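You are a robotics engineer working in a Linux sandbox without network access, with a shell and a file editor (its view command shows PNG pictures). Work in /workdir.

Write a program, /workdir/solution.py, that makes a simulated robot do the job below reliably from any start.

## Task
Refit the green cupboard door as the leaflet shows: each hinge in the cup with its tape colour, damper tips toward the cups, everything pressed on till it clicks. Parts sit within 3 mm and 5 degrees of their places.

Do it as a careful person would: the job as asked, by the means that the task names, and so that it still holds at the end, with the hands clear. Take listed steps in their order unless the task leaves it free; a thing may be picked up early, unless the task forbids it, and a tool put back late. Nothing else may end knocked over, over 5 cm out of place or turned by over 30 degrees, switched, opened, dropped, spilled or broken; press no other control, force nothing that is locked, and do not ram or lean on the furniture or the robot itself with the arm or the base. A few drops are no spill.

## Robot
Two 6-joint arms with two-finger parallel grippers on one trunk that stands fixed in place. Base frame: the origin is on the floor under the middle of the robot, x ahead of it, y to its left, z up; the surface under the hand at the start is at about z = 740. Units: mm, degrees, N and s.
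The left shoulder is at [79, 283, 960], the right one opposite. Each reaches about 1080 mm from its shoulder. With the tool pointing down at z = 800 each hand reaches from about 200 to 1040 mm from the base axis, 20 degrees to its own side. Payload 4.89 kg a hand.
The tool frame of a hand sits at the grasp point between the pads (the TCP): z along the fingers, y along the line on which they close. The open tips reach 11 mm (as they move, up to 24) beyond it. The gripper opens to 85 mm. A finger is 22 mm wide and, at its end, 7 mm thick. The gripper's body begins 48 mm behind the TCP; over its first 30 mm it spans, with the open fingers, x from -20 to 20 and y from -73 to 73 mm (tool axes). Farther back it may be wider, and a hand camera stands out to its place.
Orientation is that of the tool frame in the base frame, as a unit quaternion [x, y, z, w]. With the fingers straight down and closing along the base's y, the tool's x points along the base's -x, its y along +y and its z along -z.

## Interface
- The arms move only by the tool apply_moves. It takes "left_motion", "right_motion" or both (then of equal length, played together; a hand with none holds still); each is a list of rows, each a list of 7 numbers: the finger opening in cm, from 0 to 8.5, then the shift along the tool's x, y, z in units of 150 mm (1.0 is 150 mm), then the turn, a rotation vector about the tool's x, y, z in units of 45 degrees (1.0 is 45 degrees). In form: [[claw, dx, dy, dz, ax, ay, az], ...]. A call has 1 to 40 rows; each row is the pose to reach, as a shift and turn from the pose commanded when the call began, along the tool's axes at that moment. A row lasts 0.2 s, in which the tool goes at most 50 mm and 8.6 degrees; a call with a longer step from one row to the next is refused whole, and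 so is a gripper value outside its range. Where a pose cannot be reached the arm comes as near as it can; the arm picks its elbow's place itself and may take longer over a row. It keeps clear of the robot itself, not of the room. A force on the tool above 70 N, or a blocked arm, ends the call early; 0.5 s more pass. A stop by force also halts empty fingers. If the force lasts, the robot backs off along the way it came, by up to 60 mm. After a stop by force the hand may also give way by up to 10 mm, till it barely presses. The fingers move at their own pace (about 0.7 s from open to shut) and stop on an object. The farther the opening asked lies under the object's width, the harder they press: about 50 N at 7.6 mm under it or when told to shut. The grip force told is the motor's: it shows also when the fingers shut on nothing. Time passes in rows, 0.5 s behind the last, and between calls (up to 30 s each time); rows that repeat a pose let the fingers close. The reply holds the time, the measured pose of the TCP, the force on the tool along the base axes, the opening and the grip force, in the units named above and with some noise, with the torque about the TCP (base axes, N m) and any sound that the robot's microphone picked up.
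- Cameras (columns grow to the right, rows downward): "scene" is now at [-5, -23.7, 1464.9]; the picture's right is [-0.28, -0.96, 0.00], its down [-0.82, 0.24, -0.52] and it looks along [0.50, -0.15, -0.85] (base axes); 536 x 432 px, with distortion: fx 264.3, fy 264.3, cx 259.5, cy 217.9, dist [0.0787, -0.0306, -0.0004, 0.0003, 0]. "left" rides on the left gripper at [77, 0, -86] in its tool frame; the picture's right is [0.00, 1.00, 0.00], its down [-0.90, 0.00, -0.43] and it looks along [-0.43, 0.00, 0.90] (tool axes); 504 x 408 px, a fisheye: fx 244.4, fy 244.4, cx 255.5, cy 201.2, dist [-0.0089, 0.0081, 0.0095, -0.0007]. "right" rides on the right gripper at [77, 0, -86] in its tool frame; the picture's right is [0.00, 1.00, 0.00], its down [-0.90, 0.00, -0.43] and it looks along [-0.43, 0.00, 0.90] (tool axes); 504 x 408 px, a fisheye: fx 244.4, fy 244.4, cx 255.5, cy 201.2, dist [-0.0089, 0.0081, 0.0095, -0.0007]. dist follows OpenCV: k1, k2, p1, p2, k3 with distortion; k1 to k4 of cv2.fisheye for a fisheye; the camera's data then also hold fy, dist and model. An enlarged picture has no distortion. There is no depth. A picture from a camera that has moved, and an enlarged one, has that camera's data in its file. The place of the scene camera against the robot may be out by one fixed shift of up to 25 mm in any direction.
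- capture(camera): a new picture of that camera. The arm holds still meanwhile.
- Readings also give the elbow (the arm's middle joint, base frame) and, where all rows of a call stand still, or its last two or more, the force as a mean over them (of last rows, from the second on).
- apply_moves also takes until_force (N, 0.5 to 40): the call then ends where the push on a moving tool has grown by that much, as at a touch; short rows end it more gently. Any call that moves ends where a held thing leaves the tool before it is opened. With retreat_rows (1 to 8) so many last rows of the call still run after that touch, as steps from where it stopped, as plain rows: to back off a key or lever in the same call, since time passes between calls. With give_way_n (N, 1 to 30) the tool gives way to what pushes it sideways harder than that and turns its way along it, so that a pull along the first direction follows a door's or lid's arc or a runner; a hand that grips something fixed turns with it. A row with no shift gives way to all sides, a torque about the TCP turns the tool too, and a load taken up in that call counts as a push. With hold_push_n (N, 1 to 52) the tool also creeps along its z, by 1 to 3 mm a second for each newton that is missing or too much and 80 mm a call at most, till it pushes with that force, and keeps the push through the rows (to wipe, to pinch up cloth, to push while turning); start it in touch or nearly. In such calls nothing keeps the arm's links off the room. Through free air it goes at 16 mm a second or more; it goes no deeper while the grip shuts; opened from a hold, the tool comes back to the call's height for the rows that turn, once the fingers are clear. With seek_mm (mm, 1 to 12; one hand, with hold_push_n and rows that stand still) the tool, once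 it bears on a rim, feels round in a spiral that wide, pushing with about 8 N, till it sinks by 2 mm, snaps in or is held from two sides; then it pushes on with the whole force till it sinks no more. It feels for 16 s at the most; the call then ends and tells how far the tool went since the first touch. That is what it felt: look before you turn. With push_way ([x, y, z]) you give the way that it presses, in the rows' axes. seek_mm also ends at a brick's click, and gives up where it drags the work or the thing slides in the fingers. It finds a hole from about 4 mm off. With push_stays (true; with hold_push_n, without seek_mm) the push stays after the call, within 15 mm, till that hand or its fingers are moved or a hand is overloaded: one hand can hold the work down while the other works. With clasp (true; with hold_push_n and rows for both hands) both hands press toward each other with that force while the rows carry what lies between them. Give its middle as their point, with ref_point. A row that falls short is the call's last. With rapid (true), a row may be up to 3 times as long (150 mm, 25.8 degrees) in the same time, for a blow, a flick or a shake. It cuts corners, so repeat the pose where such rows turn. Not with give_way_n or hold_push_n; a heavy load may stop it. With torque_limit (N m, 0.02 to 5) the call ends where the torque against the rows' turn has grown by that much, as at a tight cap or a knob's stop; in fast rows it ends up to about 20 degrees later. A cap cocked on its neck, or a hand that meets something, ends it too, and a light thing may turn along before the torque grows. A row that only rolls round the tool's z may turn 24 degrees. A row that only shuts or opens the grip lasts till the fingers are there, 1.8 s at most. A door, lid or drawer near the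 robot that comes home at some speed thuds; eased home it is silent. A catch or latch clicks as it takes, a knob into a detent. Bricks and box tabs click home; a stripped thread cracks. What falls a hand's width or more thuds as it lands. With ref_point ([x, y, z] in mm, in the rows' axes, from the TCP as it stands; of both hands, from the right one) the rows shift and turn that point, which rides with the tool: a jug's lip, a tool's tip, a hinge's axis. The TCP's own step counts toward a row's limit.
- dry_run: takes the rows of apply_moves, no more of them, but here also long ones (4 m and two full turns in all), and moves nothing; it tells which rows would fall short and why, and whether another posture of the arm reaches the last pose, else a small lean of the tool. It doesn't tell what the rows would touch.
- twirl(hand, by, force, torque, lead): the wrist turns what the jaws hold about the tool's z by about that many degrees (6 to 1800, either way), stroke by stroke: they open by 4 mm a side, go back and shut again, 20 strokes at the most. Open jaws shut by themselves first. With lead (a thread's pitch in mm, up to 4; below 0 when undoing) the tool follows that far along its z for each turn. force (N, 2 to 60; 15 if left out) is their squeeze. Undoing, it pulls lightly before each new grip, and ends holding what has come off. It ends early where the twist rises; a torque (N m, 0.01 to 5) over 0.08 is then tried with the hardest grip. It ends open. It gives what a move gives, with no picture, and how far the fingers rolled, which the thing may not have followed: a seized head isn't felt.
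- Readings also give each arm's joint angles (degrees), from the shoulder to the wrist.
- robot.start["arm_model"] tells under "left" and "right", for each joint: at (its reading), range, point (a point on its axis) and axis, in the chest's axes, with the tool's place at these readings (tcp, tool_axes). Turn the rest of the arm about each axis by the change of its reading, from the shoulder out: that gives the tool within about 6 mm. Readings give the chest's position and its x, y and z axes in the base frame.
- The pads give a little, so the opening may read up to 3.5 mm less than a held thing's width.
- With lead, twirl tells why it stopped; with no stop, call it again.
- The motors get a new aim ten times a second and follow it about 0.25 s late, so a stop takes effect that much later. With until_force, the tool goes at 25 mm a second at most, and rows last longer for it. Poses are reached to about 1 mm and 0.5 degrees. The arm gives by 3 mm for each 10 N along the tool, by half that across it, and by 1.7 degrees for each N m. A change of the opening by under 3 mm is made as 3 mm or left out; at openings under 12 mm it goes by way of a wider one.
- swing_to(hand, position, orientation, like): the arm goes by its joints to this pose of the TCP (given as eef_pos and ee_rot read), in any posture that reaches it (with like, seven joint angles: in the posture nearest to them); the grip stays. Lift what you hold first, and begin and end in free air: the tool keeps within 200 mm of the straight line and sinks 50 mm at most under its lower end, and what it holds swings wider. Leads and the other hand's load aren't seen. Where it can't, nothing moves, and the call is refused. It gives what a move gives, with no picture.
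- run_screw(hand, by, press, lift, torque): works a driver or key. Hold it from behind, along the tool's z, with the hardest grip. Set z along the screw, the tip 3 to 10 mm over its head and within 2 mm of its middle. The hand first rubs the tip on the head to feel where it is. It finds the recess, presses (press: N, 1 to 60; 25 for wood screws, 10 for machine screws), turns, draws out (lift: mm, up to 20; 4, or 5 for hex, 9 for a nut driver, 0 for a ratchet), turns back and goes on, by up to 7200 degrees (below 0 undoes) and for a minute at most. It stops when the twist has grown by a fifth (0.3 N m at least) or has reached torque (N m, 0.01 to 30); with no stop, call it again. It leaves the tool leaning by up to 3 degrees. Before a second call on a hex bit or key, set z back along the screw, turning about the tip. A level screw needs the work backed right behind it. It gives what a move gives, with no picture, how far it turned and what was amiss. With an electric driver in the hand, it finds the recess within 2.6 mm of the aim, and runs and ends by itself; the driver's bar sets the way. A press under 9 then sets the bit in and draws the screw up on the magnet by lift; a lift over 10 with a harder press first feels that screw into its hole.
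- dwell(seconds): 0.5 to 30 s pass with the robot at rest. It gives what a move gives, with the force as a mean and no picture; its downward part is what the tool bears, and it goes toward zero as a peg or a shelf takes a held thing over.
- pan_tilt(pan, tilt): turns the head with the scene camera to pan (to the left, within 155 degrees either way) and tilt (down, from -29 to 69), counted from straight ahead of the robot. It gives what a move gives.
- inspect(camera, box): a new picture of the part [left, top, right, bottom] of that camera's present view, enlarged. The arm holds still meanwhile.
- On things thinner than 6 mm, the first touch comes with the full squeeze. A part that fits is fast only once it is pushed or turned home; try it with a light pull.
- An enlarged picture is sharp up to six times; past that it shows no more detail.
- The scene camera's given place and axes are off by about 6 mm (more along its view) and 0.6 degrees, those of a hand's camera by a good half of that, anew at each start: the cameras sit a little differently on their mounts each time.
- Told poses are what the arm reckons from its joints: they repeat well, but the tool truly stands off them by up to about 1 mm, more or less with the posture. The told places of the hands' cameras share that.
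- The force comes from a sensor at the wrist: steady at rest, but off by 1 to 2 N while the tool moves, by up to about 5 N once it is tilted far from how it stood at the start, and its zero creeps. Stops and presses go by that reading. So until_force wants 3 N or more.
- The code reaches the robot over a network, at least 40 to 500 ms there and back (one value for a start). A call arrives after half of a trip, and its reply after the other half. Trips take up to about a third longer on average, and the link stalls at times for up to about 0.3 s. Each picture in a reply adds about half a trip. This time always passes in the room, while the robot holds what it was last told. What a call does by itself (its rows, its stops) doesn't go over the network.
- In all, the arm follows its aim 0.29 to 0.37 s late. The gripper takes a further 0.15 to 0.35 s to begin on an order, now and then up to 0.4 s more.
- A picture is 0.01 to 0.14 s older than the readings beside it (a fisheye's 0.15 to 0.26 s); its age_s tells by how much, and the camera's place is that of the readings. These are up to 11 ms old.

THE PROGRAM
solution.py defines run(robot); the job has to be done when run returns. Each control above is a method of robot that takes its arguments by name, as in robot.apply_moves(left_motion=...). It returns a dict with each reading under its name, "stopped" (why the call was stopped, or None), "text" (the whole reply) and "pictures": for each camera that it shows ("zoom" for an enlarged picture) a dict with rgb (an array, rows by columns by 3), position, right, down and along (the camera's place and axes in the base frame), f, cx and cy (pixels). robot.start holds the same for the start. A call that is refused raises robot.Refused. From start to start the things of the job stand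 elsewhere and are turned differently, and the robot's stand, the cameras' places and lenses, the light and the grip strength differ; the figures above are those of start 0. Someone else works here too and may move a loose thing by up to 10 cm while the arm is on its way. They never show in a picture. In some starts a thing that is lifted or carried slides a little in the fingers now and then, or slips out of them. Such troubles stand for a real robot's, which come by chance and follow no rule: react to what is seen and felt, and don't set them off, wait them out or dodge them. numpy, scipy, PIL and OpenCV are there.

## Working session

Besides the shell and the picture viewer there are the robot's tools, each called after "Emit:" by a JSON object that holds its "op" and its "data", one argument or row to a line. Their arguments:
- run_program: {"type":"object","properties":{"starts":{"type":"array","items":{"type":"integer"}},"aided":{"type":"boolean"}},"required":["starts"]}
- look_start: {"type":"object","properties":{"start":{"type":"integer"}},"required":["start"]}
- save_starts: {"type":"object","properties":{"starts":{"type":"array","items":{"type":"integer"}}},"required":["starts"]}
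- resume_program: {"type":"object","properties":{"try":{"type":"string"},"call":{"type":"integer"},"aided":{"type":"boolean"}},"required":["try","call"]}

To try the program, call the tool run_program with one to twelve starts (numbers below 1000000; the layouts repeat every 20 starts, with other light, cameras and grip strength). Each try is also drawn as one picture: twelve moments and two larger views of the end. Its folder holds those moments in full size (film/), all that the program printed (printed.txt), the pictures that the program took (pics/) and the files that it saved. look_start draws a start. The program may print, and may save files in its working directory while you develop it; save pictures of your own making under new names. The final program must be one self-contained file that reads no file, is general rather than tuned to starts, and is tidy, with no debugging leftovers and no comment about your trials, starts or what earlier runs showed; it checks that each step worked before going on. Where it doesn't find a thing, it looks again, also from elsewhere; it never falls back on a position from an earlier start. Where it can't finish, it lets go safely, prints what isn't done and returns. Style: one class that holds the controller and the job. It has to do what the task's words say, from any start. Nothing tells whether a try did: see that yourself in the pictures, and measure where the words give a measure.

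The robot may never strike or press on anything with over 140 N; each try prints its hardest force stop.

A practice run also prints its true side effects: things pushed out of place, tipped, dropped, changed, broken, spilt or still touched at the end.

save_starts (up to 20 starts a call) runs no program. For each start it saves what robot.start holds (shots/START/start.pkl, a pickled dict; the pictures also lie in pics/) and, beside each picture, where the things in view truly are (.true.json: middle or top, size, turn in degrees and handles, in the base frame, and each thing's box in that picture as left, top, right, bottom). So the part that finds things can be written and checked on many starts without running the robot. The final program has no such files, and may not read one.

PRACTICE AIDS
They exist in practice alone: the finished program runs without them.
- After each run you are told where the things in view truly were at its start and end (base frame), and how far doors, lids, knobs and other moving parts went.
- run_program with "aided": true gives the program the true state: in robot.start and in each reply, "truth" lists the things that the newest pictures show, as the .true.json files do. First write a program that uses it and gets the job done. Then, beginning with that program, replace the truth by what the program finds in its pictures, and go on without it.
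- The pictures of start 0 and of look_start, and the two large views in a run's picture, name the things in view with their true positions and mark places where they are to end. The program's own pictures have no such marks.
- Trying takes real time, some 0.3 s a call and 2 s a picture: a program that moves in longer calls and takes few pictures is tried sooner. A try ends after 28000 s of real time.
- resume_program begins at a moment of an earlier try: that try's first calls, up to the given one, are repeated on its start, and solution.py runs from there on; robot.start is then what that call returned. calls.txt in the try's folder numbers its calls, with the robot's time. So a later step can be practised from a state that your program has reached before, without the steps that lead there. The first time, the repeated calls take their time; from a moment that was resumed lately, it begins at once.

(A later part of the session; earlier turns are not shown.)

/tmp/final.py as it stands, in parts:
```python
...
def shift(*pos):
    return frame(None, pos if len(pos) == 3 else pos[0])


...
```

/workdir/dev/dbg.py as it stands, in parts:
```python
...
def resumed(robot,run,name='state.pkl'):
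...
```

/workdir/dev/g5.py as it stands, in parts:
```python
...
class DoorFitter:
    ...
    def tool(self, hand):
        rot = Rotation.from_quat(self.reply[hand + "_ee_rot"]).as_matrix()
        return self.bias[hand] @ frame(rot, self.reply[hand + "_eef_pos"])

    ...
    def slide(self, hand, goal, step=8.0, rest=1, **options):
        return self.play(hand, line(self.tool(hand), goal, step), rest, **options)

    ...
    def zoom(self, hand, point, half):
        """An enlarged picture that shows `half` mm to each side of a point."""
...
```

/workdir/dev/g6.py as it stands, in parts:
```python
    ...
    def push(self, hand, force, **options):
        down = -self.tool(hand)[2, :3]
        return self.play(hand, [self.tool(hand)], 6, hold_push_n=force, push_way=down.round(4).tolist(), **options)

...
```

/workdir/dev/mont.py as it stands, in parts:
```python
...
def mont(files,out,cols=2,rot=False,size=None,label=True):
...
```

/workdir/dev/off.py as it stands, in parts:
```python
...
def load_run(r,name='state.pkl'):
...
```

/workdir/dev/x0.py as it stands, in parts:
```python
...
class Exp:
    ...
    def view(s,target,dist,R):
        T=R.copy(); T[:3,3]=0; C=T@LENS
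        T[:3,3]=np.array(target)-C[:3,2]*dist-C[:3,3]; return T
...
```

```bash
cd /workdir; dev/o <<'EOF'
R=load_run('029_start64')
mont([ (255*(R.view(n).rgb[:,:,::-1]/255.)**0.7).astype(np.uint8) for n in (296,297,313,332)],'/tmp/m.png',2,size=700)
EOF
awk '/^#335 /,/^#358 /' runs/029_start64/log.txt | cut -c1-200
```

```text
#335 t614 apply r rows3 w62  [ 500.8 -284.7  805.2] F [-0.1 -0.3  0.6] gap 70.0 39.8  stops so far: 1, the hardest at 79 N
  > over [-0.06 -0.71 13.99] [1585s]
#336 t618 apply r rows18 w62 {'until_force': 7} [ 501.6 -284.2  792.3] F [-1.2 -0.7  2.8] gap 70.0 40.5 stopped in row 16 (right hand): TOUCH stops so far: 1, the hardest at 79 N
  > touch [ 0.78 -0.21  1.09] 2 [1598s]
#337 t620 apply r rows6 w78  [ 500.5 -284.1  791. ] F [-0.8 -0.3  0.4] gap 78.9 0.1  stops so far: 1, the hardest at 79 N
#338 t623 apply r rows9 w78  [ 500.5 -284.   829.1] F [-0.2 -0.3  0.1] gap 78.9 0.1  stops so far: 1, the hardest at 79 N
#339 zoom [ 501.79 -285.03  776.66] 60
#340 zoom [ 501.79 -285.03  776.66] 85
  > door 0.71 [-1.16  0.02 -0.01] 0.08 [1611s]
  > door 0.68 [-1.1   0.15 -0.07] 0.03 [1612s]
  > offset 0.81 [ 0.45 -0.17  0.15] [-0.53 -0.66 -0.32] [1612s]
#342 t626 apply r rows5 w4  [ 502.5 -283.8  823. ] F [-0.7 -0.5  0.6] gap 3.2 0.0  stops so far: 1, the hardest at 79 N
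#343 t628 apply r rows5 w4  [ 502.5 -283.7  814. ] F [-0.7  0.1  0.5] gap 3.2 0.1  stops so far: 1, the hardest at 79 N
#344 t630 apply r rows14 w4 {'until_force': 4} [ 502.1 -284.5  807. ] F [-0.2 -0.2  0.4] gap 0.0 8.5 stopped in row 9 (right hand): TOUCH stops so far: 1, the hardest at 79 N
  > tips touch [-0.2  -0.54  0.62] 0.77 [1629s]
#345 t632 apply r rows7 w4 {'hold_push_n': 25} [ 502.2 -284.8  805.5] F [-5.6 -0.9 25.5] gap 0.0 31.4  heard: snap / stops so far: 1, the hardest at 79 N
  > tips push 25 -0.73 3 [1640s]
#346 t635 apply r rows7 w4 {'hold_push_n': 51} [ 502.3 -284.8  805.3] F [-11.7  -1.6  51.9] gap 0.0 31.2  stops so far: 1, the hardest at 79 N
  > tips push 51 -0.93 3 [1648s]
#347 t636 apply r rows8 w4  [ 502.4 -283.6  817.3] F [-0.5 -0.3  0.2] gap 4.1 0.1 stopped in row 6 (right hand): the held thing left the tool; the commanded pose is now the measured one stops so far: 
#348 t638 apply r rows6 w4  [ 502.5 -283.5  836.3] F [ 0.1 -0.8  0.3] gap 4.1 0.1  stops so far: 1, the hardest at 79 N
#350 t642 apply r rows17 w85  [ 502.2 -284.4  913.2] F [-0.3 -0.3  0.4] gap 85.2 0.1  stops so far: 1, the hardest at 79 N
#351 zoom [ 501.79 -285.03  776.66] 75
#353 t649 apply r rows26 w85  [ 468.5 -294.5  908.1] F [-0.5  0.2  0.1] gap 85.2 0.1  stops so far: 1, the hardest at 79 N
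#354 zoom [ 501.79 -285.03  776.66] 75
#356 t653 apply r rows17 w85  [ 567.  -263.9  895. ] F [-0.8 -0.6  0.6] gap 85.2 0.0  stops so far: 1, the hardest at 79 N
#357 zoom [ 501.79 -285.03  776.66] 75
  > door 0.78 [-1.13  0.47 -0.03] 0.07 [1691s]
  > door 0.76 [-0.73  0.31  0.  ] 0.08 [1691s]
  > door 0.79 [-0.96  0.25 -0.07] 0.07 [1692s]
  > offset 0.77 [-0.01 -0.02 -0.62] [-0.16  0.9  -0.08] [1692s]
  > STATE 357 [1692s]
  > plan flange cover 1 True up0 cost 0.08 r w70 open82 tilt 0/0 tip [-0.   0.   3.5] [1692s]
#359 t660 apply r rows24 w82  [281.4  69.6 798.5] F [-0.4 -0.3  0.4] gap 81.9 0.1  stops so far: 1, the hardest at 79 N
#360 zoom [280.05  67.75 744.58] 51
  > confirm flange cover 0.78 111.50 [-0.1   0.09 -0.01] 0.01 [1710s]
#362 t663 apply r rows9 w82 {'until_force': 5} [280.2  68.9 765. ] F [-0.5 -0.2  0.8] gap 81.9 0.2  stops so far: 1, the hardest at 79 N
#363 t665 apply r rows6 w82 {'until_force': 4} [280.1  68.5 758.7] F [-0.7 -0.6  0.7] gap 81.9 0.1  stops so far: 1, the hardest at 79 N
#364 t668 apply r rows6 w62  [280.1  68.5 759. ] F [-0.2 -0.7  0.7] gap 70.0 40.2  stops so far: 1, the hardest at 79 N
#365 t669 apply r rows4 w62  [280.2  68.6 768.6] F [-0.1 -0.2 -0.2] gap 70.0 40.3  stops so far: 1, the hardest at 79 N
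#367 t676 apply r rows28 w62  [503.2 -73.4 811.6] F [-0.4 -0.2  0.3] gap 70.0 40.0  stops so far: 1, the hardest at 79 N
#368 zoom [502.12 -74.41 797.47] 47
  > held 0.79 [ 0.17 -0.05 -0.53 -0.    2.06 -0.01] [1760s]
#369 zoom [501.31 -74.96 771.11] 85
  > door 0.81 [-0.85 -0.09  0.03] 0.08 [1763s]
#370 t679 apply r rows6 w62  [500.7 -73.7 806.7] F [-0.1 -0.1  0.4] gap 70.0 40.5  stops so far: 1, the hardest at 79 N
#371 t681 apply r rows3 w62  [500.4 -74.6 804.7] F [-0.3 -0.1  0.6] gap 70.0 39.8  stops so far: 1, the hardest at 79 N
  > over [-0.26 -0.6  13.56] [1778s]
#372 t685 apply r rows18 w62 {'until_force': 7} [500.7 -74.2 791.9] F [-0.7 -0.7  3.4] gap 70.0 39.8 stopped in row 16 (right hand): TOUCH stops so far: 1, the hardest at 79 N
  > touch [ 0.04 -0.04  0.77] 3 [1791s]
#373 t687 apply r rows6 w78  [500.5 -74.2 790.9] F [-0.5 -0.3  0.6] gap 78.9 0.0  stops so far: 1, the hardest at 79 N
#374 t689 apply r rows9 w78  [500.  -73.9 829.4] F [-0.1 -0.5  0.3] gap 78.9 0.0  stops so far: 1, the hardest at 79 N
#375 zoom [501.33 -74.99 776.44] 60
#376 zoom [501.33 -74.99 776.44] 85
  > door 0.84 [-0.94 -0.18 -0.01] 0.08 [1804s]
  > door 0.77 [-0.84 -0.13 -0.02] 0.10 [1804s]
  > offset 0.84 [ 0.23 -0.12 -0.65] [-0.3  -1.6   0.17] [1805s]
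#378 t693 apply r rows5 w4  [501.1 -73.9 822. ] F [ 0.  -0.3  0.5] gap 4.8 0.1  stops so far: 1, the hardest at 79 N
#379 t695 apply r rows5 w4  [501.6 -74.2 813.4] F [-0.4 -0.4  0.4] gap 4.8 0.1  stops so far: 1, the hardest at 79 N
#380 t697 apply r rows14 w4 {'until_force': 4} [501.7 -74.3 806.9] F [-0.2 -0.5  1.3] gap 0.0 0.1 stopped in row 9 (right hand): TOUCH stops so far: 1, the hardest at 79 N
  > tips touch [-0.15 -0.38  0.89] 0.89 [1819s]
#381 t699 apply r rows7 w4 {'hold_push_n': 25} [501.3 -74.1 805.5] F [-6.3 -4.1 25.5] gap 0.0 31.0  heard: snap / stops so far: 1, the hardest at 79 N
  > tips push 25 -0.51 4 [1826s]
#382 t701 apply r rows7 w4 {'hold_push_n': 51} [501.3 -74.  805.4] F [-11.9  -7.4  50.4] gap 0.0 31.1  stops so far: 1, the hardest at 79 N
  > tips push 51 -0.61 4 [1833s]
#383 t703 apply r rows8 w4  [502.4 -74.3 814.9] F [-0.3 -0.3  0.4] gap 0.0 9.2 stopped in row 6 (right hand): the held thing left the tool; the commanded pose is now the measured one stops so far: 1, 
#384 t705 apply r rows7 w4  [501.7 -74.1 836.2] F [-0.2 -0.6 -0.3] gap 4.1 0.0  stops so far: 1, the hardest at 79 N
#386 t708 apply r rows11 w85  [554.9 -32.  894.5] F [-0.7 -0.8  0.3] gap 85.2 0.1  stops so far: 1, the hardest at 79 N
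#387 zoom [501.33 -74.99 776.44] 75
#389 t713 apply r rows18 w85  [ 449.  -116.1  894.2] F [-0.5  0.9 -0.5] gap 85.2 0.1  stops so far: 1, the hardest at 79 N
#390 zoom [501.33 -74.99 776.44] 75
#392 t718 apply r rows22 w85  [501.6 -73.8 912.7] F [-0.4 -0.6  0.4] gap 85.2 0.1  stops so far: 1, the hardest at 79 N
#393 zoom [501.33 -74.99 776.44] 75
  > door 0.80 [-0.58  0.46 -0.02] 0.06 [1874s]
  > door 0.68 [-0.75  0.31 -0.01] 0.04 [1875s]
  > door 0.76 [-1.1   0.01  0.  ] 0.09 [1876s]
  > offset 0.79 [ 0.27 -0.27 -0.38] [-0.18  0.14  0.26] [1876s]
  > STATE 393 [1876s]
  > plan damper -1 True up0 cost 0.86 l w25 open37 tilt 0/0 tip [-5.   0.   4.5] [1876s]
#395 t726 apply r rows22 w85  [ 336.5 -288.7 1470.7] F [-0.3  0.1  0.3] gap 85.2 0.1  stops so far: 1, the hardest at 79 N
#397 t733 apply l rows31 w37  [ 265.3 -336.1  806.2] F [0.1 0.3 0.1] gap 37.2 0.1  stops so far: 1, the hardest at 79 N
#398 zoom [ 265.05 -337.02  751.92] 36
  > confirm damper 0.84 125.50 [0.18 0.15 0.13] 0.01 [1905s]
#400 t736 apply l rows9 w37 {'until_force': 5} [ 265.2 -336.3  774.3] F [-0.1 -0.2 -0.2] gap 37.2 0.0  stops so far: 1, the hardest at 79 N
#401 t738 apply l rows5 w37 {'until_force': 4} [ 265.4 -336.4  768.8] F [0.5 0.  0. ] gap 37.2 0.0  stops so far: 1, the hardest at 79 N
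#402 t740 apply l rows6 w17  [ 265.4 -336.4  768.9] F [ 0.2  0.  -0.6] gap 24.8 40.6  stops so far: 1, the hardest at 79 N
#403 t742 apply l rows4 w17  [ 265.4 -335.8  779.1] F [ 0.7 -0.1 -0.7] gap 24.8 39.8  stops so far: 1, the hardest at 79 N
#405 t748 apply l rows29 w17  [ 541.6 -285.3  829.2] F [ 0.4 -0.2 -0.6] gap 24.8 39.8  stops so far: 1, the hardest at 79 N
#406 zoom [ 541.   -285.2   812.45] 32
  > held 0.77 [ 0.09 -0.33 -0.06  0.   -0.24 -0.01] [1951s]
#407 zoom [ 546.6  -285.36  781.17] 85
  > door 0.77 [-1.04  0.32  0.  ] 0.14 [1955s]
#408 t752 apply l rows6 w17  [ 540.  -284.5  823.2] F [ 1.  -0.1 -0.4] gap 24.8 40.3  stops so far: 1, the hardest at 79 N
#409 t754 apply l rows3 w17  [ 541.1 -284.9  821.9] F [ 0.7  0.  -0.2] gap 24.8 39.9  stops so far: 1, the hardest at 79 N
  > over [ 0.63 -0.16 11.84] [1970s]
#410 t757 apply l rows17 w17 {'until_force': 7} [ 540.8 -284.9  811.3] F [-0.2  0.7  0.7] gap 24.8 39.6 stopped in row 15 (left hand): TOUCH stops so far: 1, the hardest at 79 N
  > touch [ 0.33 -0.16  1.24] 4 [1982s]
#411 t759 apply l rows6 w33  [ 540.8 -284.9  811.3] F [ 0.1  0.4 -0.5] gap 32.8 0.1  stops so far: 1, the hardest at 79 N
#412 t762 apply l rows9 w33  [ 541.1 -285.   848.6] F [ 0.6 -0.1 -0.9] gap 32.8 0.1  stops so far: 1, the hardest at 79 N
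#413 zoom [ 540.87 -285.38  793.24] 45
#414 zoom [ 540.87 -285.38  793.24] 85
  > door 0.79 [-1.07  0.16  0.03] 0.15 [1996s]
  > door 0.71 [-0.93  0.12 -0.01] 0.12 [1997s]
  > offset 0.84 [ 0.38 -0.23  1.03] [-0.22 -0.48  0.03] [1997s]
#416 t766 apply l rows5 w4  [ 547.  -285.7  846.8] F [ 0.2  0.5 -0.7] gap 4.1 0.1  stops so far: 1, the hardest at 79 N
#417 t767 apply l rows5 w4  [ 546.9 -285.6  839. ] F [ 0.5 -0.1  0.1] gap 4.1 0.0  stops so far: 1, the hardest at 79 N
#418 t770 apply l rows14 w4 {'until_force': 4} [ 546.8 -285.8  830.4] F [0.4 0.6 0.5] gap 0.0 18.7 stopped in row 11 (left hand): TOUCH stops so far: 1, the hardest at 79 N
  > tips touch [ 0.11 -0.32 -0.28] 0.74 [2017s]
#419 t772 apply l rows7 w4 {'hold_push_n': 25} [ 546.5 -286.2  828.7] F [-3.7  6.  25.1] gap 0.0 30.9  heard: snap / stops so far: 1, the hardest at 79 N
  > tips push 25 -0.96 5 [2026s]
#420 t774 apply l rows7 w4 {'hold_push_n': 51} [ 546.6 -286.3  828.6] F [-8.  12.1 50. ] gap 0.0 30.8  stops so far: 1, the hardest at 79 N
  > tips push 51 -1.06 5 [2035s]
#421 t776 apply l rows8 w4  [ 546.9 -285.2  831.8] F [ 0.  -0.4 -0.9] gap 1.5 0.0 stopped in row 7 (left hand): the held thing left the tool; the commanded pose is now the measured one stops so far: 1
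#422 t778 apply l rows8 w4  [ 546.8 -285.3  861.3] F [ 0.3  0.1 -1.1] gap 4.1 0.1  stops so far: 1, the hardest at 79 N
#424 t785 apply l rows29 w85  [ 334.7  287.2 1471.4] F [ 0.8 -0.1 -0.8] gap 85.2 0.1  stops so far: 1, the hardest at 79 N
#426 t790 apply r rows21 w85  [ 541.  -283.8  912. ] F [-0.5 -0.1  0.4] gap 85.2 0.1  stops so far: 1, the hardest at 79 N
#427 zoom [ 540.87 -285.38  793.24] 60
#429 t795 apply r rows22 w85  [ 484.3 -300.4  896.7] F [-0.3  0.5 -0.2] gap 85.2 0.0  stops so far: 1, the hardest at 79 N
#430 zoom [ 540.87 -285.38  793.24] 60
#432 t801 apply r rows22 w85  [ 598.5 -268.6  897.1] F [-0.9 -0.6  0.9] gap 85.2 0.0  stops so far: 1, the hardest at 79 N
#433 zoom [ 540.87 -285.38  793.24] 60
  > door 0.82 [-0.92  0.26 -0.03] 0.08 [2092s]
  > door 0.80 [-0.62 -0.21  0.05] 0.11 [2093s]
  > door 0.76 [-0.67  0.04 -0.06] 0.13 [2094s]
  > offset 0.79 [ 0.08 -0.09 -0.38] [-0.56 -0.36  1.81] [2094s]
  > STATE 433 [2094s]
  > plan damper 1 True up0 cost 0.02 r w25 open37 tilt 0/0 tip [-0.   0.   6.5] [2094s]
#435 t810 apply r rows24 w37  [458.8   6.2 832. ] F [ 0.3 -0.1  1. ] gap 37.6 0.0  stops so far: 1, the hardest at 79 N
#436 t812 apply r rows9 w37  [428.9  62.4 818.6] F [-0.2 -0.4  0.6] gap 37.6 0.1  stops so far: 1, the hardest at 79 N
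#437 zoom [430.4   67.14 762.1 ] 36
  > confirm damper 0.90 106.50 [-0.41 -0.09 -0.12] 0.03 [2116s]
#439 t815 apply r rows9 w37 {'until_force': 5} [429.1  62.7 786.1] F [-0.1  0.   0.5] gap 37.6 0.0  stops so far: 1, the hardest at 79 N
#440 t817 apply r rows5 w37 {'until_force': 4} [428.9  62.6 780.6] F [-0.3 -0.3  0.5] gap 37.6 0.0  stops so far: 1, the hardest at 79 N
#441 t819 apply r rows6 w17  [428.8  62.6 780.7] F [-0.4 -0.2  0.6] gap 24.8 40.3  stops so far: 1, the hardest at 79 N
#442 t820 apply r rows3 w17  [428.8  62.6 790.5] F [-0.1  0.  -0.1] gap 24.8 40.0  stops so far: 1, the hardest at 79 N
#444 t826 apply r rows21 w17  [546.9 -74.1 830.7] F [-0.6  0.3  0.4] gap 24.8 39.8  stops so far: 1, the hardest at 79 N
#445 zoom [540.57 -75.06 812.1 ] 32
  > held 0.88 [ 0.56  0.06 -0.5   0.    0.12  0.01] [2158s]
#446 zoom [546.15 -74.99 780.94] 85
  > door 0.82 [-0.72 -0.23  0.04] 0.10 [2163s]
#447 t830 apply r rows5 w17  [545.4 -75.  825.6] F [-0.3 -0.1  0.5] gap 24.8 40.2  stops so far: 1, the hardest at 79 N
#448 t831 apply r rows3 w17  [545.9 -73.8 824.6] F [-0.7  0.   0.9] gap 24.8 39.5  stops so far: 1, the hardest at 79 N
  > over [ 0.77  0.47 12.45] [2181s]
#449 t834 apply r rows17 w17 {'until_force': 7} [545.4 -74.1 813. ] F [ 0.1 -0.6  1.8] gap 24.8 40.2 stopped in row 15 (right hand): TOUCH stops so far: 1, the hardest at 79 N
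  > touch [0.02 0.11 0.84] 5 [2196s]
#450 t837 apply r rows6 w33  [544.5 -74.1 812.9] F [-0.1 -0.4  0.5] gap 33.2 0.1  stops so far: 1, the hardest at 79 N
#451 t839 apply r rows9 w33  [545.  -74.4 850.7] F [-0.6  0.1  0. ] gap 33.2 0.1  stops so far: 1, the hardest at 79 N
#452 zoom [540.42 -75.06 793.02] 45
#453 zoom [540.42 -75.06 793.02] 85
  > door 0.87 [-0.74 -0.03  0.02] 0.11 [2214s]
  > door 0.77 [-0.63  0.08  0.03] 0.10 [2215s]
  > offset 0.89 [-0.26  0.18  0.76] [-0.14  0.11 -0.03] [2215s]
#455 t844 apply r rows5 w4  [546.4 -73.7 846.1] F [-0.1  0.   0.8] gap 4.1 0.0  stops so far: 1, the hardest at 79 N
#456 t845 apply r rows5 w4  [547.6 -73.9 838.3] F [-0.3 -0.4  0.4] gap 4.1 0.1  stops so far: 1, the hardest at 79 N
#457 t848 apply r rows14 w4 {'until_force': 4} [546.8 -73.7 829.7] F [-0.2 -0.4  1.4] gap 0.0 10.7 stopped in row 11 (right hand): TOUCH stops so far: 1, the hardest at 79 N
  > tips touch [ 0.06  0.33 -0.4 ] 0.36 [2237s]
#458 t850 apply r rows7 w4 {'hold_push_n': 25} [546.9 -74.2 828.3] F [-6.2 -3.7 26.8] gap 0.0 30.9  heard: snap / stops so far: 1, the hardest at 79 N
  > tips push 25 -1.04 6 [2248s]
#459 t852 apply r rows7 w4 {'hold_push_n': 51} [547.  -74.1 828.2] F [-10.9  -6.7  49.6] gap 0.0 30.6  stops so far: 1, the hardest at 79 N
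  > tips push 51 -1.14 6 [2258s]
#460 t854 apply r rows8 w4  [545.9 -74.2 837.9] F [-0.4 -0.2  0.3] gap 0.0 0.0 stopped in row 6 (right hand): the held thing left the tool; the commanded pose is now the measured one stops so far: 1, 
#461 t856 apply r rows7 w4  [547.  -74.4 860.7] F [-0.4  0.1  0. ] gap 4.1 0.1  stops so far: 1, the hardest at 79 N
#463 t860 apply r rows13 w85  [540.5 -73.3 911.4] F [-0.1  0.1  0.2] gap 85.2 0.0  stops so far: 1, the hardest at 79 N
#464 zoom [540.42 -75.06 793.02] 60
#466 t865 apply r rows22 w85  [ 492.  -109.2  896.4] F [-0.5  0.8  0. ] gap 85.2 0.1  stops so far: 1, the hardest at 79 N
#467 zoom [540.42 -75.06 793.02] 60
#469 t870 apply r rows19 w85  [589.8 -39.6 896.9] F [-1.  -1.1  0.9] gap 85.2 0.0  stops so far: 1, the hardest at 79 N
#470 zoom [540.42 -75.06 793.02] 60
  > door 0.82 [-0.73  0.25 -0.  ] 0.08 [2303s]
  > door 0.82 [-0.8   0.13 -0.02] 0.09 [2304s]
  > door 0.80 [-0.74  0.18 -0.03] 0.09 [2305s]
  > offset 0.81 [ 0.08  0.03 -0.19] [-0.06 -0.08  0.04] [2305s]
  > STATE 470 [2305s]
  > plan arm cover -1 False up0 cost 1.75 r w25 open37 tilt 26/50 tip [-6.3  0.  10.3] [2305s]
#472 t878 apply r rows21 w37  [ 266.8 -519.2  812. ] F [ 0.1 -0.3  0.4] gap 37.2 0.2  stops so far: 1, the hardest at 79 N
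< truncated lines 176-219 >
... > offset 0.95 [-0.35 -0.1   1.35] [ 0.41 -0.04  0.21] [2567s]
#514 t958 apply r rows5 w4  [ 579.4 -284.2  836.4] F [ 0.2 -0.1  0.8] gap 4.1 0.2  stops so far: 1, the hardest at 79 N
#515 t960 apply r rows5 w4  [ 579.3 -284.1  827.7] F [-0.1  0.4  1.1] gap 4.1 0.1  stops so far: 1, the hardest at 79 N
#516 t963 apply r rows14 w4 {'until_force': 4} [ 579.  -284.7  819.2] F [0.  0.  1.2] gap 0.0 31.1 stopped in row 11 (right hand): TOUCH stops so far: 1, the hardest at 79 N
  > tips touch [-0.24 -0.15 -0.59] 0.76 [2591s]
#517 t965 apply r rows7 w4 {'hold_push_n': 25} [ 579.9 -284.4  818.4] F [-4.6 -0.5 24.5] gap 0.0 30.6  stops so far: 1, the hardest at 79 N
  > tips push 25 -0.04 6 [2602s]
#518 t967 apply r rows7 w4 {'hold_push_n': 51} [ 579.6 -284.4  816.8] F [-11.6  -1.   49.5] gap 0.0 31.1  heard: snap / stops so far: 1, the hardest at 79 N
  > tips push 51 -1.64 7 [2614s]
#519 t969 apply r rows8 w4  [ 578.7 -285.4  829.2] F [-0.4  0.   0.4] gap 4.1 0.1 stopped in row 6 (right hand): the held thing left the tool; the commanded pose is now the measured one stops so far: 
#520 t971 apply r rows6 w4  [ 579.  -284.6  850. ] F [-0.4  0.1  0.1] gap 4.1 0.0  stops so far: 1, the hardest at 79 N
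#522 t976 apply r rows22 w85  [ 633.4 -270.8  883.5] F [-0.7 -0.9  0.6] gap 85.2 0.1  stops so far: 1, the hardest at 79 N
#523 zoom [ 578.73 -285.61  787.52] 53
#525 t981 apply r rows22 w85  [ 525.5 -298.   884.4] F [ 0.1  0.8 -0.3] gap 85.2 0.1  stops so far: 1, the hardest at 79 N
#526 zoom [ 578.73 -285.61  787.52] 53
#528 t987 apply r rows22 w85  [ 579.1 -284.4  899. ] F [-0.5 -0.2  0.2] gap 85.2 0.0  stops so far: 1, the hardest at 79 N
#529 zoom [ 578.73 -285.61  787.52] 53
  > door 0.71 [-1.01  0.35 -0.  ] 0.14 [2671s]
  > door 0.85 [-0.79  0.09  0.04] 0.10 [2672s]
  > door 0.79 [-0.63  0.43 -0.03] 0.11 [2673s]
  > offset 0.92 [ 0.12  0.03 -0.04] [-0.08 -0.76 -0.74] [2673s]
  > STATE 529 [2673s]
  > plan arm cover 1 True up0 cost 0.70 l w25 open37 tilt 25/0 tip [-0.   0.   6.5] [2673s]
#531 t996 apply r rows22 w85  [ 336.1 -289.  1469.9] F [0.  0.3 0.6] gap 85.2 0.1  stops so far: 1, the hardest at 79 N
#533 t1002 apply l rows25 w37  [515.3 186.6 807.8] F [-1.   0.  -1.2] gap 37.6 0.0  stops so far: 1, the hardest at 79 N
#534 zoom [498.34 166.08 751.94] 29
  > confirm arm cover 0.95 98.50 [ 0.14 -0.16 -0.09] 0.01 [2709s]
#536 t1005 apply l rows9 w37 {'until_force': 5} [506.5 176.1 778.9] F [-0.8 -0.5 -1.9] gap 37.6 0.1  stops so far: 1, the hardest at 79 N
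#537 t1007 apply l rows6 w37 {'until_force': 4} [505.  173.  773.9] F [-1.  0. -2.] gap 37.6 0.0  stops so far: 1, the hardest at 79 N
#538 t1009 apply l rows6 w17  [504.9 173.  774. ] F [-0.6  0.  -1.8] gap 24.8 40.0  stops so far: 1, the hardest at 79 N
#539 t1011 apply l rows3 w17  [504.7 173.  783.8] F [-0.1  0.2 -2.2] gap 24.8 39.9  stops so far: 1, the hardest at 79 N
#541 t1016 apply l rows24 w17  [540.7  55.5 806.5] F [-0.7  0.1 -1.3] gap 24.8 39.2  stops so far: 1, the hardest at 79 N
#542 t1022 apply l rows24 w17  [577.2 -70.8 844.3] F [ 0.4 -0.2 -0.2] gap 24.8 38.5  stops so far: 1, the hardest at 79 N
#543 t1024 apply l rows6 w17  [579.1 -75.  830.6] F [ 0.1 -0.3 -0.2] gap 24.8 39.0  stops so far: 1, the hardest at 79 N
#544 zoom [578.44 -74.95 806.55] 25
  > held 0.89 [-0.78 -0.6  -2.52  0.01  0.11  0.  ] [2788s]
#545 zoom [578.25 -74.97 780.62] 85
  > door 0.77 [-0.69 -0.05  0.01] 0.14 [2794s]
#546 t1028 apply l rows5 w17  [578.  -74.6 826.7] F [ 0.  -0.1 -0.6] gap 24.8 39.0  stops so far: 1, the hardest at 79 N
#547 t1030 apply l rows3 w17  [579.1 -75.  825.7] F [-0.1 -0.5  0. ] gap 24.8 38.6  stops so far: 1, the hardest at 79 N
  > over [ 0.45 -0.51 11.82] [2813s]
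#548 t1033 apply l rows17 w17 {'until_force': 7} [579.2 -74.8 815. ] F [ 0.5 -0.4  1.1] gap 24.8 39.1 stopped in row 15 (left hand): TOUCH stops so far: 1, the hardest at 79 N
  > touch [ 0.29 -0.25  1.13] 7 [2828s]
#549 t1036 apply l rows6 w33  [579.4 -73.8 815. ] F [ 0.2  0.2 -0.3] gap 32.8 0.0  stops so far: 1, the hardest at 79 N
#550 t1038 apply l rows9 w33  [579.3 -73.9 852.6] F [ 0.  -0.3 -1.2] gap 32.8 0.0  stops so far: 1, the hardest at 79 N
#551 zoom [578.27 -75.   787.3 ] 38
#552 zoom [578.27 -75.   787.3 ] 85
  > door 0.83 [-0.79  0.16 -0.  ] 0.11 [2845s]
  > door 0.76 [-0.64  0.08  0.04] 0.16 [2847s]
  > offset 0.93 [0.53 0.34 1.43] [-0.05  0.12  0.04] [2847s]
#554 t1043 apply l rows5 w4  [578.6 -75.5 835.9] F [ 0.  -0.3  0.3] gap 3.6 0.1  stops so far: 1, the hardest at 79 N
#555 t1045 apply l rows5 w4  [578.5 -75.6 827.3] F [0.5 0.1 0.2] gap 3.6 0.1  stops so far: 1, the hardest at 79 N
#556 t1048 apply l rows14 w4 {'until_force': 4} [578.2 -74.4 819.7] F [0.1 0.1 0.2] gap 0.0 30.9 stopped in row 11 (left hand): TOUCH stops so far: 1, the hardest at 79 N
  > tips touch [-0.1   0.64 -0.04] 1.39 [2870s]
#557 t1049 apply l rows7 w4 {'hold_push_n': 25} [578.2 -74.5 819.8] F [ 0.  -0.3  0. ] gap 0.0 0.3 stopped in row 2 (left hand): the held thing left the tool; the commanded pose is now the measured on
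  > tips push 25 1.49 7 [2873s]
#558 t1051 apply l rows7 w4 {'hold_push_n': 51} [578.4 -75.  817.5] F [-8.7  8.  50.2] gap 0.0 31.1  heard: snap / stops so far: 1, the hardest at 79 N
  > tips push 51 -0.81 8 [2886s]
#559 t1053 apply l rows8 w4  [578.3 -75.  825.4] F [ 0.3  0.4 -1.3] gap 4.1 0.9 stopped in row 7 (left hand): the held thing left the tool; the commanded pose is now the measured one stops so far: 1, 
#560 t1055 apply l rows7 w4  [577.9 -75.  849.6] F [ 0.1 -0.4 -1. ] gap 4.1 0.0  stops so far: 1, the hardest at 79 N
#562 t1057 apply l rows7 w85  [599.6 -95.2 894.8] F [0.9 0.4 0. ] gap 85.2 0.1  stops so far: 1, the hardest at 79 N
#563 zoom [578.27 -75.   787.3 ] 53
#565 t1063 apply l rows23 w85  [537.7 -36.  884. ] F [-2.6 -1.7 -2.9] gap 85.2 0.0  stops so far: 1, the hardest at 79 N
#566 zoom [578.27 -75.   787.3 ] 53
#568 t1067 apply l rows18 w85  [578.6 -75.1 898.4] F [-0.2  0.  -0.5] gap 85.2 0.2  stops so far: 1, the hardest at 79 N
#569 zoom [578.27 -75.   787.3 ] 53
  > door 0.76 [-0.84  0.52  0.  ] 0.08 [2930s]
  > door 0.82 [-0.23 -0.32  0.03] 0.10 [2932s]
  > door 0.78 [-0.39  0.18  0.01] 0.12 [2933s]
  > offset 0.86 [0.13 0.08 0.3 ] [ 0.47 -0.24  0.54] [2934s]
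  > STATE 569 [2934s]
  > plan buffer 1 True up10 cost 2.19 l w14 open26 tilt 4/76 tip [-3.8  0.  12.1] [2947s]
#571 t1090 apply l rows17 w26  [274.4 -94.8 805.9] F [ 1.2  0.5 -0.5] gap 26.0 0.0  stops so far: 1, the hardest at 79 N
#572 zoom [269.71 -80.02 746.56] 25
  > confirm buffer 0.84 82.00 [0.09 0.27 0.16] 0.01 [2992s]
#574 t1093 apply l rows9 w26 {'until_force': 5} [273.8 -91.1 773.2] F [0.2 0.  0. ] gap 26.0 0.0  stops so far: 1, the hardest at 79 N
#575 t1095 apply l rows5 w26 {'until_force': 4} [273.4 -91.4 768.2] F [0.4 0.3 0.6] gap 26.0 0.0  stops so far: 1, the hardest at 79 N
#576 t1097 apply l rows6 w10  [273.4 -91.5 768.2] F [0.2 0.8 2.9] gap 13.9 18.6  stops so far: 1, the hardest at 79 N
#577 t1098 apply l rows4 w10  [273.6 -91.1 777.8] F [ 0.6  0.1 -0.5] gap 13.9 18.8  stops so far: 1, the hardest at 79 N
#579 t1104 apply l rows23 w10  [348.9 -17.7 804.6] F [-3.5  2.5 -3.5] gap 13.9 19.2  stops so far: 1, the hardest at 79 N
#580 zoom [335.57 -31.17 788.77] 21
  > held 0.86 [-1.05 -0.01  0.97  0.    0.12  0.  ] [3034s]
#581 zoom [336.01 -31.06 770.93] 85
  > door 0.95 [-0.8  -0.41 -0.01] 0.18 [3039s]
#582 t1109 apply l rows6 w10  [348.8 -17.6 798.2] F [-3.5  2.5 -3.9] gap 13.9 19.3  stops so far: 1, the hardest at 79 N
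#583 t1111 apply l rows3 w10  [348.9 -17.5 797.1] F [-3.2  2.6 -3.6] gap 13.9 19.0  stops so far: 1, the hardest at 79 N
  > over [-0.    0.02  9.31] [3056s]
#584 t1113 apply l rows14 w10 {'until_force': 7} [349.8 -16.9 790.1] F [-3.5  2.4 -1.4] gap 13.9 18.5 stopped in row 10 (left hand): TOUCH stops so far: 1, the hardest at 79 N
  > touch [0.89 0.6  2.33] 8 [3066s]
#585 t1116 apply l rows6 w22  [348.5 -16.8 790.1] F [-2.9  2.4 -3.1] gap 21.9 0.0  stops so far: 1, the hardest at 79 N
#586 t1118 apply l rows9 w22  [375.2   8.9 798.7] F [-3.5  1.8 -3.9] gap 21.9 0.1  stops so far: 1, the hardest at 79 N
#587 zoom [336.62 -30.45 772.84] 34
#588 zoom [336.62 -30.45 772.84] 85
  > door 0.92 [-1.72 -1.02  0.  ] 0.10 [3082s]
  > door 0.78 [-1.2 -1.1  0. ] 0.19 [3083s]
  > offset 0.83 [-1.03 -0.47  0.66] [-0.12 -0.11  2.93] [3083s]
#590 t1126 apply l rows19 w4  [336.6 -30.9 823.6] F [ 0.5  0.4 -0.2] gap 4.1 0.2  stops so far: 1, the hardest at 79 N
#591 t1128 apply l rows5 w4  [336.2 -30.1 814.9] F [ 0.5 -0.5 -0.3] gap 4.1 0.1  stops so far: 1, the hardest at 79 N
#592 t1130 apply l rows14 w4 {'until_force': 4} [336.8 -30.6 807.3] F [ 0.1 -0.4  0.4] gap 0.0 30.7 stopped in row 10 (left hand): TOUCH stops so far: 1, the hardest at 79 N
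  > tips touch [ 0.18 -0.15  0.34] 1.00 [3109s]
#593 t1132 apply l rows7 w4 {'hold_push_n': 25} [337.3 -31.1 805.5] F [-1.7  3.9 25.1] gap 0.0 31.0  heard: snap / stops so far: 1, the hardest at 79 N
  > tips push 25 -0.80 9 [3115s]
#594 t1135 apply l rows7 w4 {'hold_push_n': 51} [337.3 -31.1 805.3] F [-6.1  9.1 50.8] gap 0.0 31.2  stops so far: 1, the hardest at 79 N
  > tips push 51 -1.00 9 [3122s]
#595 t1136 apply l rows8 w4  [336.2 -29.3 817.5] F [ 0.2 -0.2 -0.7] gap 4.1 0.0 stopped in row 6 (left hand): the held thing left the tool; the commanded pose is now the measured one stops so far: 1, 
#596 t1138 apply l rows6 w4  [336.6 -30.5 836.7] F [-0.2 -0.4 -0.9] gap 4.1 0.0  stops so far: 1, the hardest at 79 N
#598 t1141 apply l rows9 w85  [363.8 -75.1 865.5] F [1.9 1.9 1.5] gap 85.2 0.1  stops so far: 1, the hardest at 79 N
#599 zoom [336.62 -30.45 772.84] 49
#601 t1146 apply l rows22 w85  [309.2  14.3 865.3] F [-2.7 -1.1 -3.1] gap 85.2 0.0  stops so far: 1, the hardest at 79 N
#602 zoom [336.62 -30.45 772.84] 49
#604 t1152 apply l rows22 w85  [336.7 -30.  879.3] F [-0.4  0.  -0.3] gap 85.2 0.0  stops so far: 1, the hardest at 79 N
#605 zoom [336.62 -30.45 772.84] 49
  > door 0.76 [-0.95  0.33  0.  ] 0.09 [3156s]
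  > door 0.91 [-0.48 -0.86 -0.01] 0.13 [3158s]
  > door 0.87 [-0.58 -0.31  0.  ] 0.12 [3159s]
  > offset 0.88 [-0.18 -0.04  0.01] [ 0.03 -0.01 -2.75] [3160s]
  > STATE 605 [3160s]
  > plan buffer -1 True up5 cost 2.95 r w14 open26 tilt 12/73 tip [-4.2  0.  11.6] [3184s]
#607 t1187 apply l rows29 w85  [ 334.7  288.1 1470.9] F [-0.1 -0.8  0. ] gap 85.2 0.0  stops so far: 1, the hardest at 79 N
#609 t1193 apply r rows23 w26  [ 315.3 -388.2  831.6] F [-0.3 -0.4  0.7] gap 25.7 0.0  stops so far: 1, the hardest at 79 N
#610 t1194 apply r rows5 w26  [ 314.6 -392.   803.9] F [-0.1 -0.6  1.6] gap 25.7 0.0  stops so far: 1, the hardest at 79 N
#611 zoom [ 292.26 -400.85  747.09] 25
  > confirm buffer 0.86 80.00 [ 0.17 -0.18 -0.09] 0.00 [3239s]
#613 t1197 apply r rows9 w26 {'until_force': 5} [ 308.3 -395.1  772.5] F [-0.5 -0.4  0.9] gap 25.7 0.1  stops so far: 1, the hardest at 79 N
#614 t1199 apply r rows6 w26 {'until_force': 4} [ 307.4 -394.8  766.9] F [-0.5 -0.2  1. ] gap 25.7 0.0  stops so far: 1, the hardest at 79 N
#615 t1201 apply r rows6 w10  [ 307.4 -394.8  766.9] F [-0.4 -0.3  0.9] gap 13.9 18.6  stops so far: 1, the hardest at 79 N
#616 t1203 apply r rows4 w10  [ 307.3 -394.9  776.2] F [-0.1 -0.6  0.4] gap 13.9 19.1  stops so far: 1, the hardest at 79 N
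#618 t1208 apply r rows22 w10  [ 337.1 -346.8  806.8] F [-1.4  0.5 -0.9] gap 13.9 18.8  stops so far: 1, the hardest at 79 N
#619 zoom [ 336.51 -329.21  789.97] 21
  > held 0.89 [ 0.08  0.54 -0.39  0.    0.53 -0.  ] [3265s]
#620 zoom [ 337.08 -330.01  770.99] 85
  > door 0.91 [-0.38 -0.85  0.01] 0.16 [3270s]
#621 t1214 apply r rows6 w10  [ 336.8 -348.7  800.7] F [-1.4  0.3 -0.9] gap 13.9 19.0  stops so far: 1, the hardest at 79 N
#622 t1216 apply r rows3 w10  [ 337.3 -347.5  799.5] F [-1.5  0.2 -0.8] gap 13.9 18.7  stops so far: 1, the hardest at 79 N
  > over [0.52 0.62 9.3 ] [3283s]
#623 t1218 apply r rows14 w10 {'until_force': 7} [ 337.  -348.3  792.3] F [-1.   0.8  1.6] gap 13.9 19.1 stopped in row 10 (right hand): TOUCH stops so far: 1, the hardest at 79 N
  > touch [ 0.14 -0.33  1.96] 9 [3289s]
#624 t1220 apply r rows6 w22  [ 337.  -348.3  792.3] F [-1.2  0.8 -0.6] gap 21.9 0.0  stops so far: 1, the hardest at 79 N
#625 t1223 apply r rows9 w22  [ 337.  -384.7  803.3] F [-1.7  0.8 -0.9] gap 21.9 0.1  stops so far: 1, the hardest at 79 N
#626 zoom [ 337.08 -330.45  772.84] 34
#627 zoom [ 337.08 -330.45  772.84] 85
  > door 0.95 [-0.24 -0.26 -0.  ] 0.09 [3299s]
  > door 0.78 [-0.57  0.01  0.03] 0.17 [3301s]
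  > offset 0.84 [ 0.02 -0.02  1.55] [ 0.17 -0.28 -0.14] [3301s]
#629 t1232 apply r rows24 w85  [ 337.2 -289.2 1469.6] F [-0.2 -0.5  0.5] gap 85.2 0.0  stops so far: 1, the hardest at 79 N
#631 t1239 apply l rows30 w4  [ 337.3 -330.6  824.1] F [ 0.2  0.1 -0.4] gap 4.4 0.1  stops so far: 1, the hardest at 79 N
#632 t1241 apply l rows5 w4  [ 336.5 -330.4  816.1] F [ 0.7  0.5 -0.5] gap 4.4 0.0  stops so far: 1, the hardest at 79 N
#633 t1244 apply l rows14 w4 {'until_force': 4} [ 336.7 -330.6  807.4] F [ 0.6 -0.3  0.1] gap 0.0 31.2 stopped in row 12 (left hand): TOUCH stops so far: 1, the hardest at 79 N
  > tips touch [-0.38 -0.15 -0.45] 1.10 [3329s]
#634 t1246 apply l rows7 w4 {'hold_push_n': 25} [ 337.  -331.3  805.6] F [-2.9  6.3 25.1] gap 0.0 30.6  heard: snap / stops so far: 1, the hardest at 79 N
  > tips push 25 -0.70 10 [3337s]
#635 t1248 apply l rows7 w4 {'hold_push_n': 51} [ 337.  -331.7  805.4] F [-5.4 11.7 49.9] gap 0.0 31.0  stops so far: 1, the hardest at 79 N
  > tips push 51 -0.90 10 [3344s]
#636 t1250 apply l rows8 w4  [ 336.9 -329.4  810.8] F [ 0.5 -0.4 -0.9] gap 4.1 0.1 stopped in row 7 (left hand): the held thing left the tool; the commanded pose is now the measured one stops so far: 
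#637 t1252 apply l rows7 w4  [ 337.9 -330.8  837.7] F [ 0.  -0.1 -0.4] gap 4.1 0.0  stops so far: 1, the hardest at 79 N
#639 t1258 apply l rows30 w85  [ 331.2  295.1 1466. ] F [-0.6 -0.6 -0.8] gap 85.2 0.1  stops so far: 1, the hardest at 79 N
#641 t1260 apply l rows5 w85  [ 335.6  289.7 1469.5] F [ 0.4  0.7 -1. ] gap 85.2 0.0  stops so far: 1, the hardest at 79 N
#643 t1266 apply r rows22 w85  [ 363.5 -320.6  875.6] F [-0.3 -0.5  1. ] gap 85.2 0.1  stops so far: 1, the hardest at 79 N
#644 zoom [ 337.08 -330.45  772.84] 49
#646 t1271 apply r rows24 w85  [ 337.8 -329.   879.4] F [ 0.4 -0.2  0.7] gap 85.2 0.1  stops so far: 1, the hardest at 79 N
#647 zoom [ 337.08 -330.45  772.84] 49
#649 t1275 apply r rows14 w85  [ 388.1 -313.2  865.3] F [-0.5 -0.9  0.9] gap 85.2 0.0  stops so far: 1, the hardest at 79 N
#650 zoom [ 337.08 -330.45  772.84] 49
  > door 0.86 [-0.12  0.1  -0.  ] 0.10 [3387s]
  > door 0.94 [-0.   -0.01  0.  ] 0.10 [3389s]
  > door 0.80 [0.07 0.15 0.  ] 0.11 [3391s]
  > offset 0.85 [-0.08 -0.15  0.17] [ 0.03 -0.14 -0.51] [3391s]
#652 t1286 apply r rows22 w85  [ 336.9 -288.2 1468.9] F [-0.1 -0.3  0. ] gap 85.2 0.1  stops so far: 1, the hardest at 79 N
```

View /tmp/m.png

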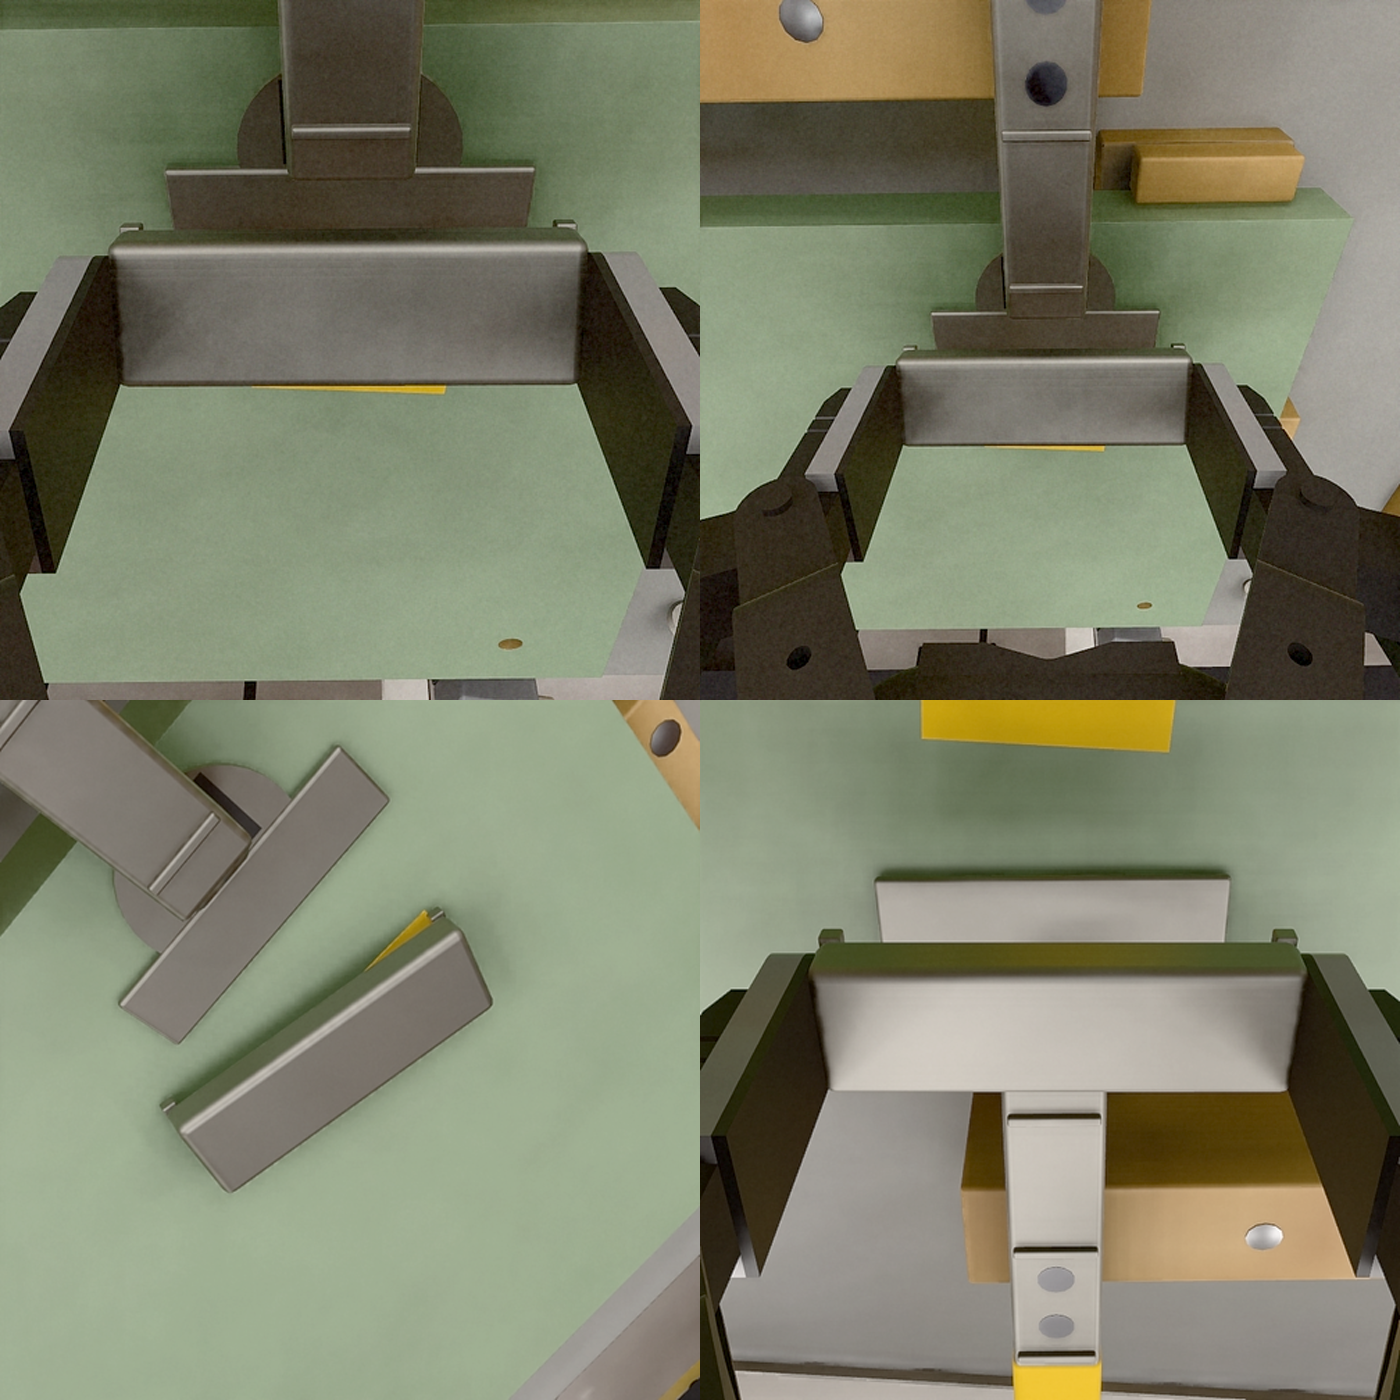

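```bash
cd /workdir; cat > dev/e6.py <<'E'
def run(robot):
    e=resumed(robot,'029_start64','state282.pkl')
    try:
        h='left'; e.opening[h]=62; e.active=h
        p=np.array([501.7,-284.5,783.])
        def shot(tag):
            e.zoom(h,p,50); print(tag,np.array(e.reply[h+'_eef_pos']),np.array(e.reply[h+'_ft_force']),np.array(e.reply[h+'_wrist_torque']),e.reply[h+'_finger_gap'])
        shot('touch')
        e.push(h,12,seek_mm=4); shot('seek'); print(e.reply['text'][-200:])
        e.slide(h,shift(0,0,8)@e.tool(h),4,3); shot('lift')
        e.slide(h,shift(0,0,7)@e.tool(h),4,3); shot('lift')
        e.slide(h,shift(0,0,10)@e.tool(h),4,3); shot('lift')
        e.slide(h,shift(0,0,10)@e.tool(h),4,3); shot('lift')
    except Exception: print(traceback.format_exc()[-300:])
E
dev/b e6
```

```text
built
```

Emit:
{"op": "resume_program", "data": {
  "try": "029_start64",
  "call": 300
}}

```text
start 64: the program ran to its end; ended at 563 s after 11 calls; force stops 0; side effects: kd flange1 is still touched; picture: runs/030_start64/film.png
truly, at the start (base frame, mm): blue taped hinge middle [542.0, 52.0, 761.0], turned 88.0 degrees; yellow taped hinge middle [449.0, -581.0, 758.0], turned 176.0 degrees; flange cover middle [281.0, 68.0, 745.0], turned 115.0 degrees; flange cover middle [309.0, -461.0, 754.0], turned -96.0 degrees; hinge damper middle [431.0, 68.0, 762.0], turned 164.0 degrees; hinge damper middle [265.0, -336.0, 752.0], turned -18.0 degrees; arm cover middle [499.0, 166.0, 751.0], turned 50.0 degrees; arm cover middle [259.0, -500.0, 755.0], turned 64.0 degrees; door buffer middle [270.0, -80.0, 747.0], turned 109.0 degrees; door buffer middle [292.0, -400.0, 747.0], turned -160.0 degrees; green cupboard door middle [425.0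, -180.0, 761.0], turned -90.0 degrees; leaflet middle [789.0, -218.0, 873.0], turned -96.0 degrees; fittings board middle [414.0, -502.0, 752.0], turned -91.0 degrees; fittings board middle [455.0, 105.0, 752.0], turned -90.0 degrees
truly, at the end (base frame, mm): blue taped hinge middle [557.0, -76.0, 776.0], turned -90.0 degrees; yellow taped hinge middle [557.0, -287.0, 776.0], turned -91.0 degrees; flange cover middle [281.0, 68.0, 745.0], turned 115.0 degrees; flange cover middle [488.0, -285.0, 811.0], turned -90.0 degrees; hinge damper middle [431.0, 68.0, 762.0], turned 164.0 degrees; hinge damper middle [265.0, -336.0, 752.0], turned -18.0 degrees; arm cover middle [499.0, 166.0, 751.0], turned 50.0 degrees; arm cover middle [259.0, -500.0, 755.0], turned 64.0 degrees; door buffer middle [270.0, -80.0, 747.0], turned 109.0 degrees; door buffer middle [292.0, -400.0, 747.0], turned -160.0 degrees; green cupboard door middle [425.0, -181.0, 761.0], turned -90.0 degrees; fittings board middle [414.0, -502.0, 752.0], turned -91.0 degrees; leaflet middle [789.0, -218.0, 873.0], turned -96.0 degrees; fittings board middle [455.0, 105.0, 752.0], turned -90.0 degrees
touch [ 503.4 -286.3  800.1] [ 0.5 -0.1  1.3] [-0.02  0.03 -0.01] 70.0
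seek [ 492.3 -286.8  796.3] [ 1.7 -0.5  9.8] [ 0.3  -0.03 -0.04] 70.0
0]
the left tool went since the first touch: [-11.2, -0.3, -3.7]
chest position: [0.0, -0.1, 960.0]
chest axes: [[1.0, 0.0, 0.0001], [0.0, 1.0, 0.0], [-0.0001, 0.0, 1.0]]
head pan, tilt: [-15.1, 57.9]
lift [ 491.7 -285.4  800.5] [ 0.7  0.1 -0.4] [-0.03  0.09 -0.01] 70.0
lift [ 491.3 -285.5  807.3] [ 0.4  0.  -0.7] [-0.02  0.05 -0.01] 70.0
lift [ 491.4 -285.5  817.4] [ 0.4  0.1 -0.9] [-0.03  0.05  0.  ] 70.0
lift [ 491.2 -285.5  827.1] [ 0.8  0.5 -0.4] [-0.09  0.1   0.01] 70.0
```

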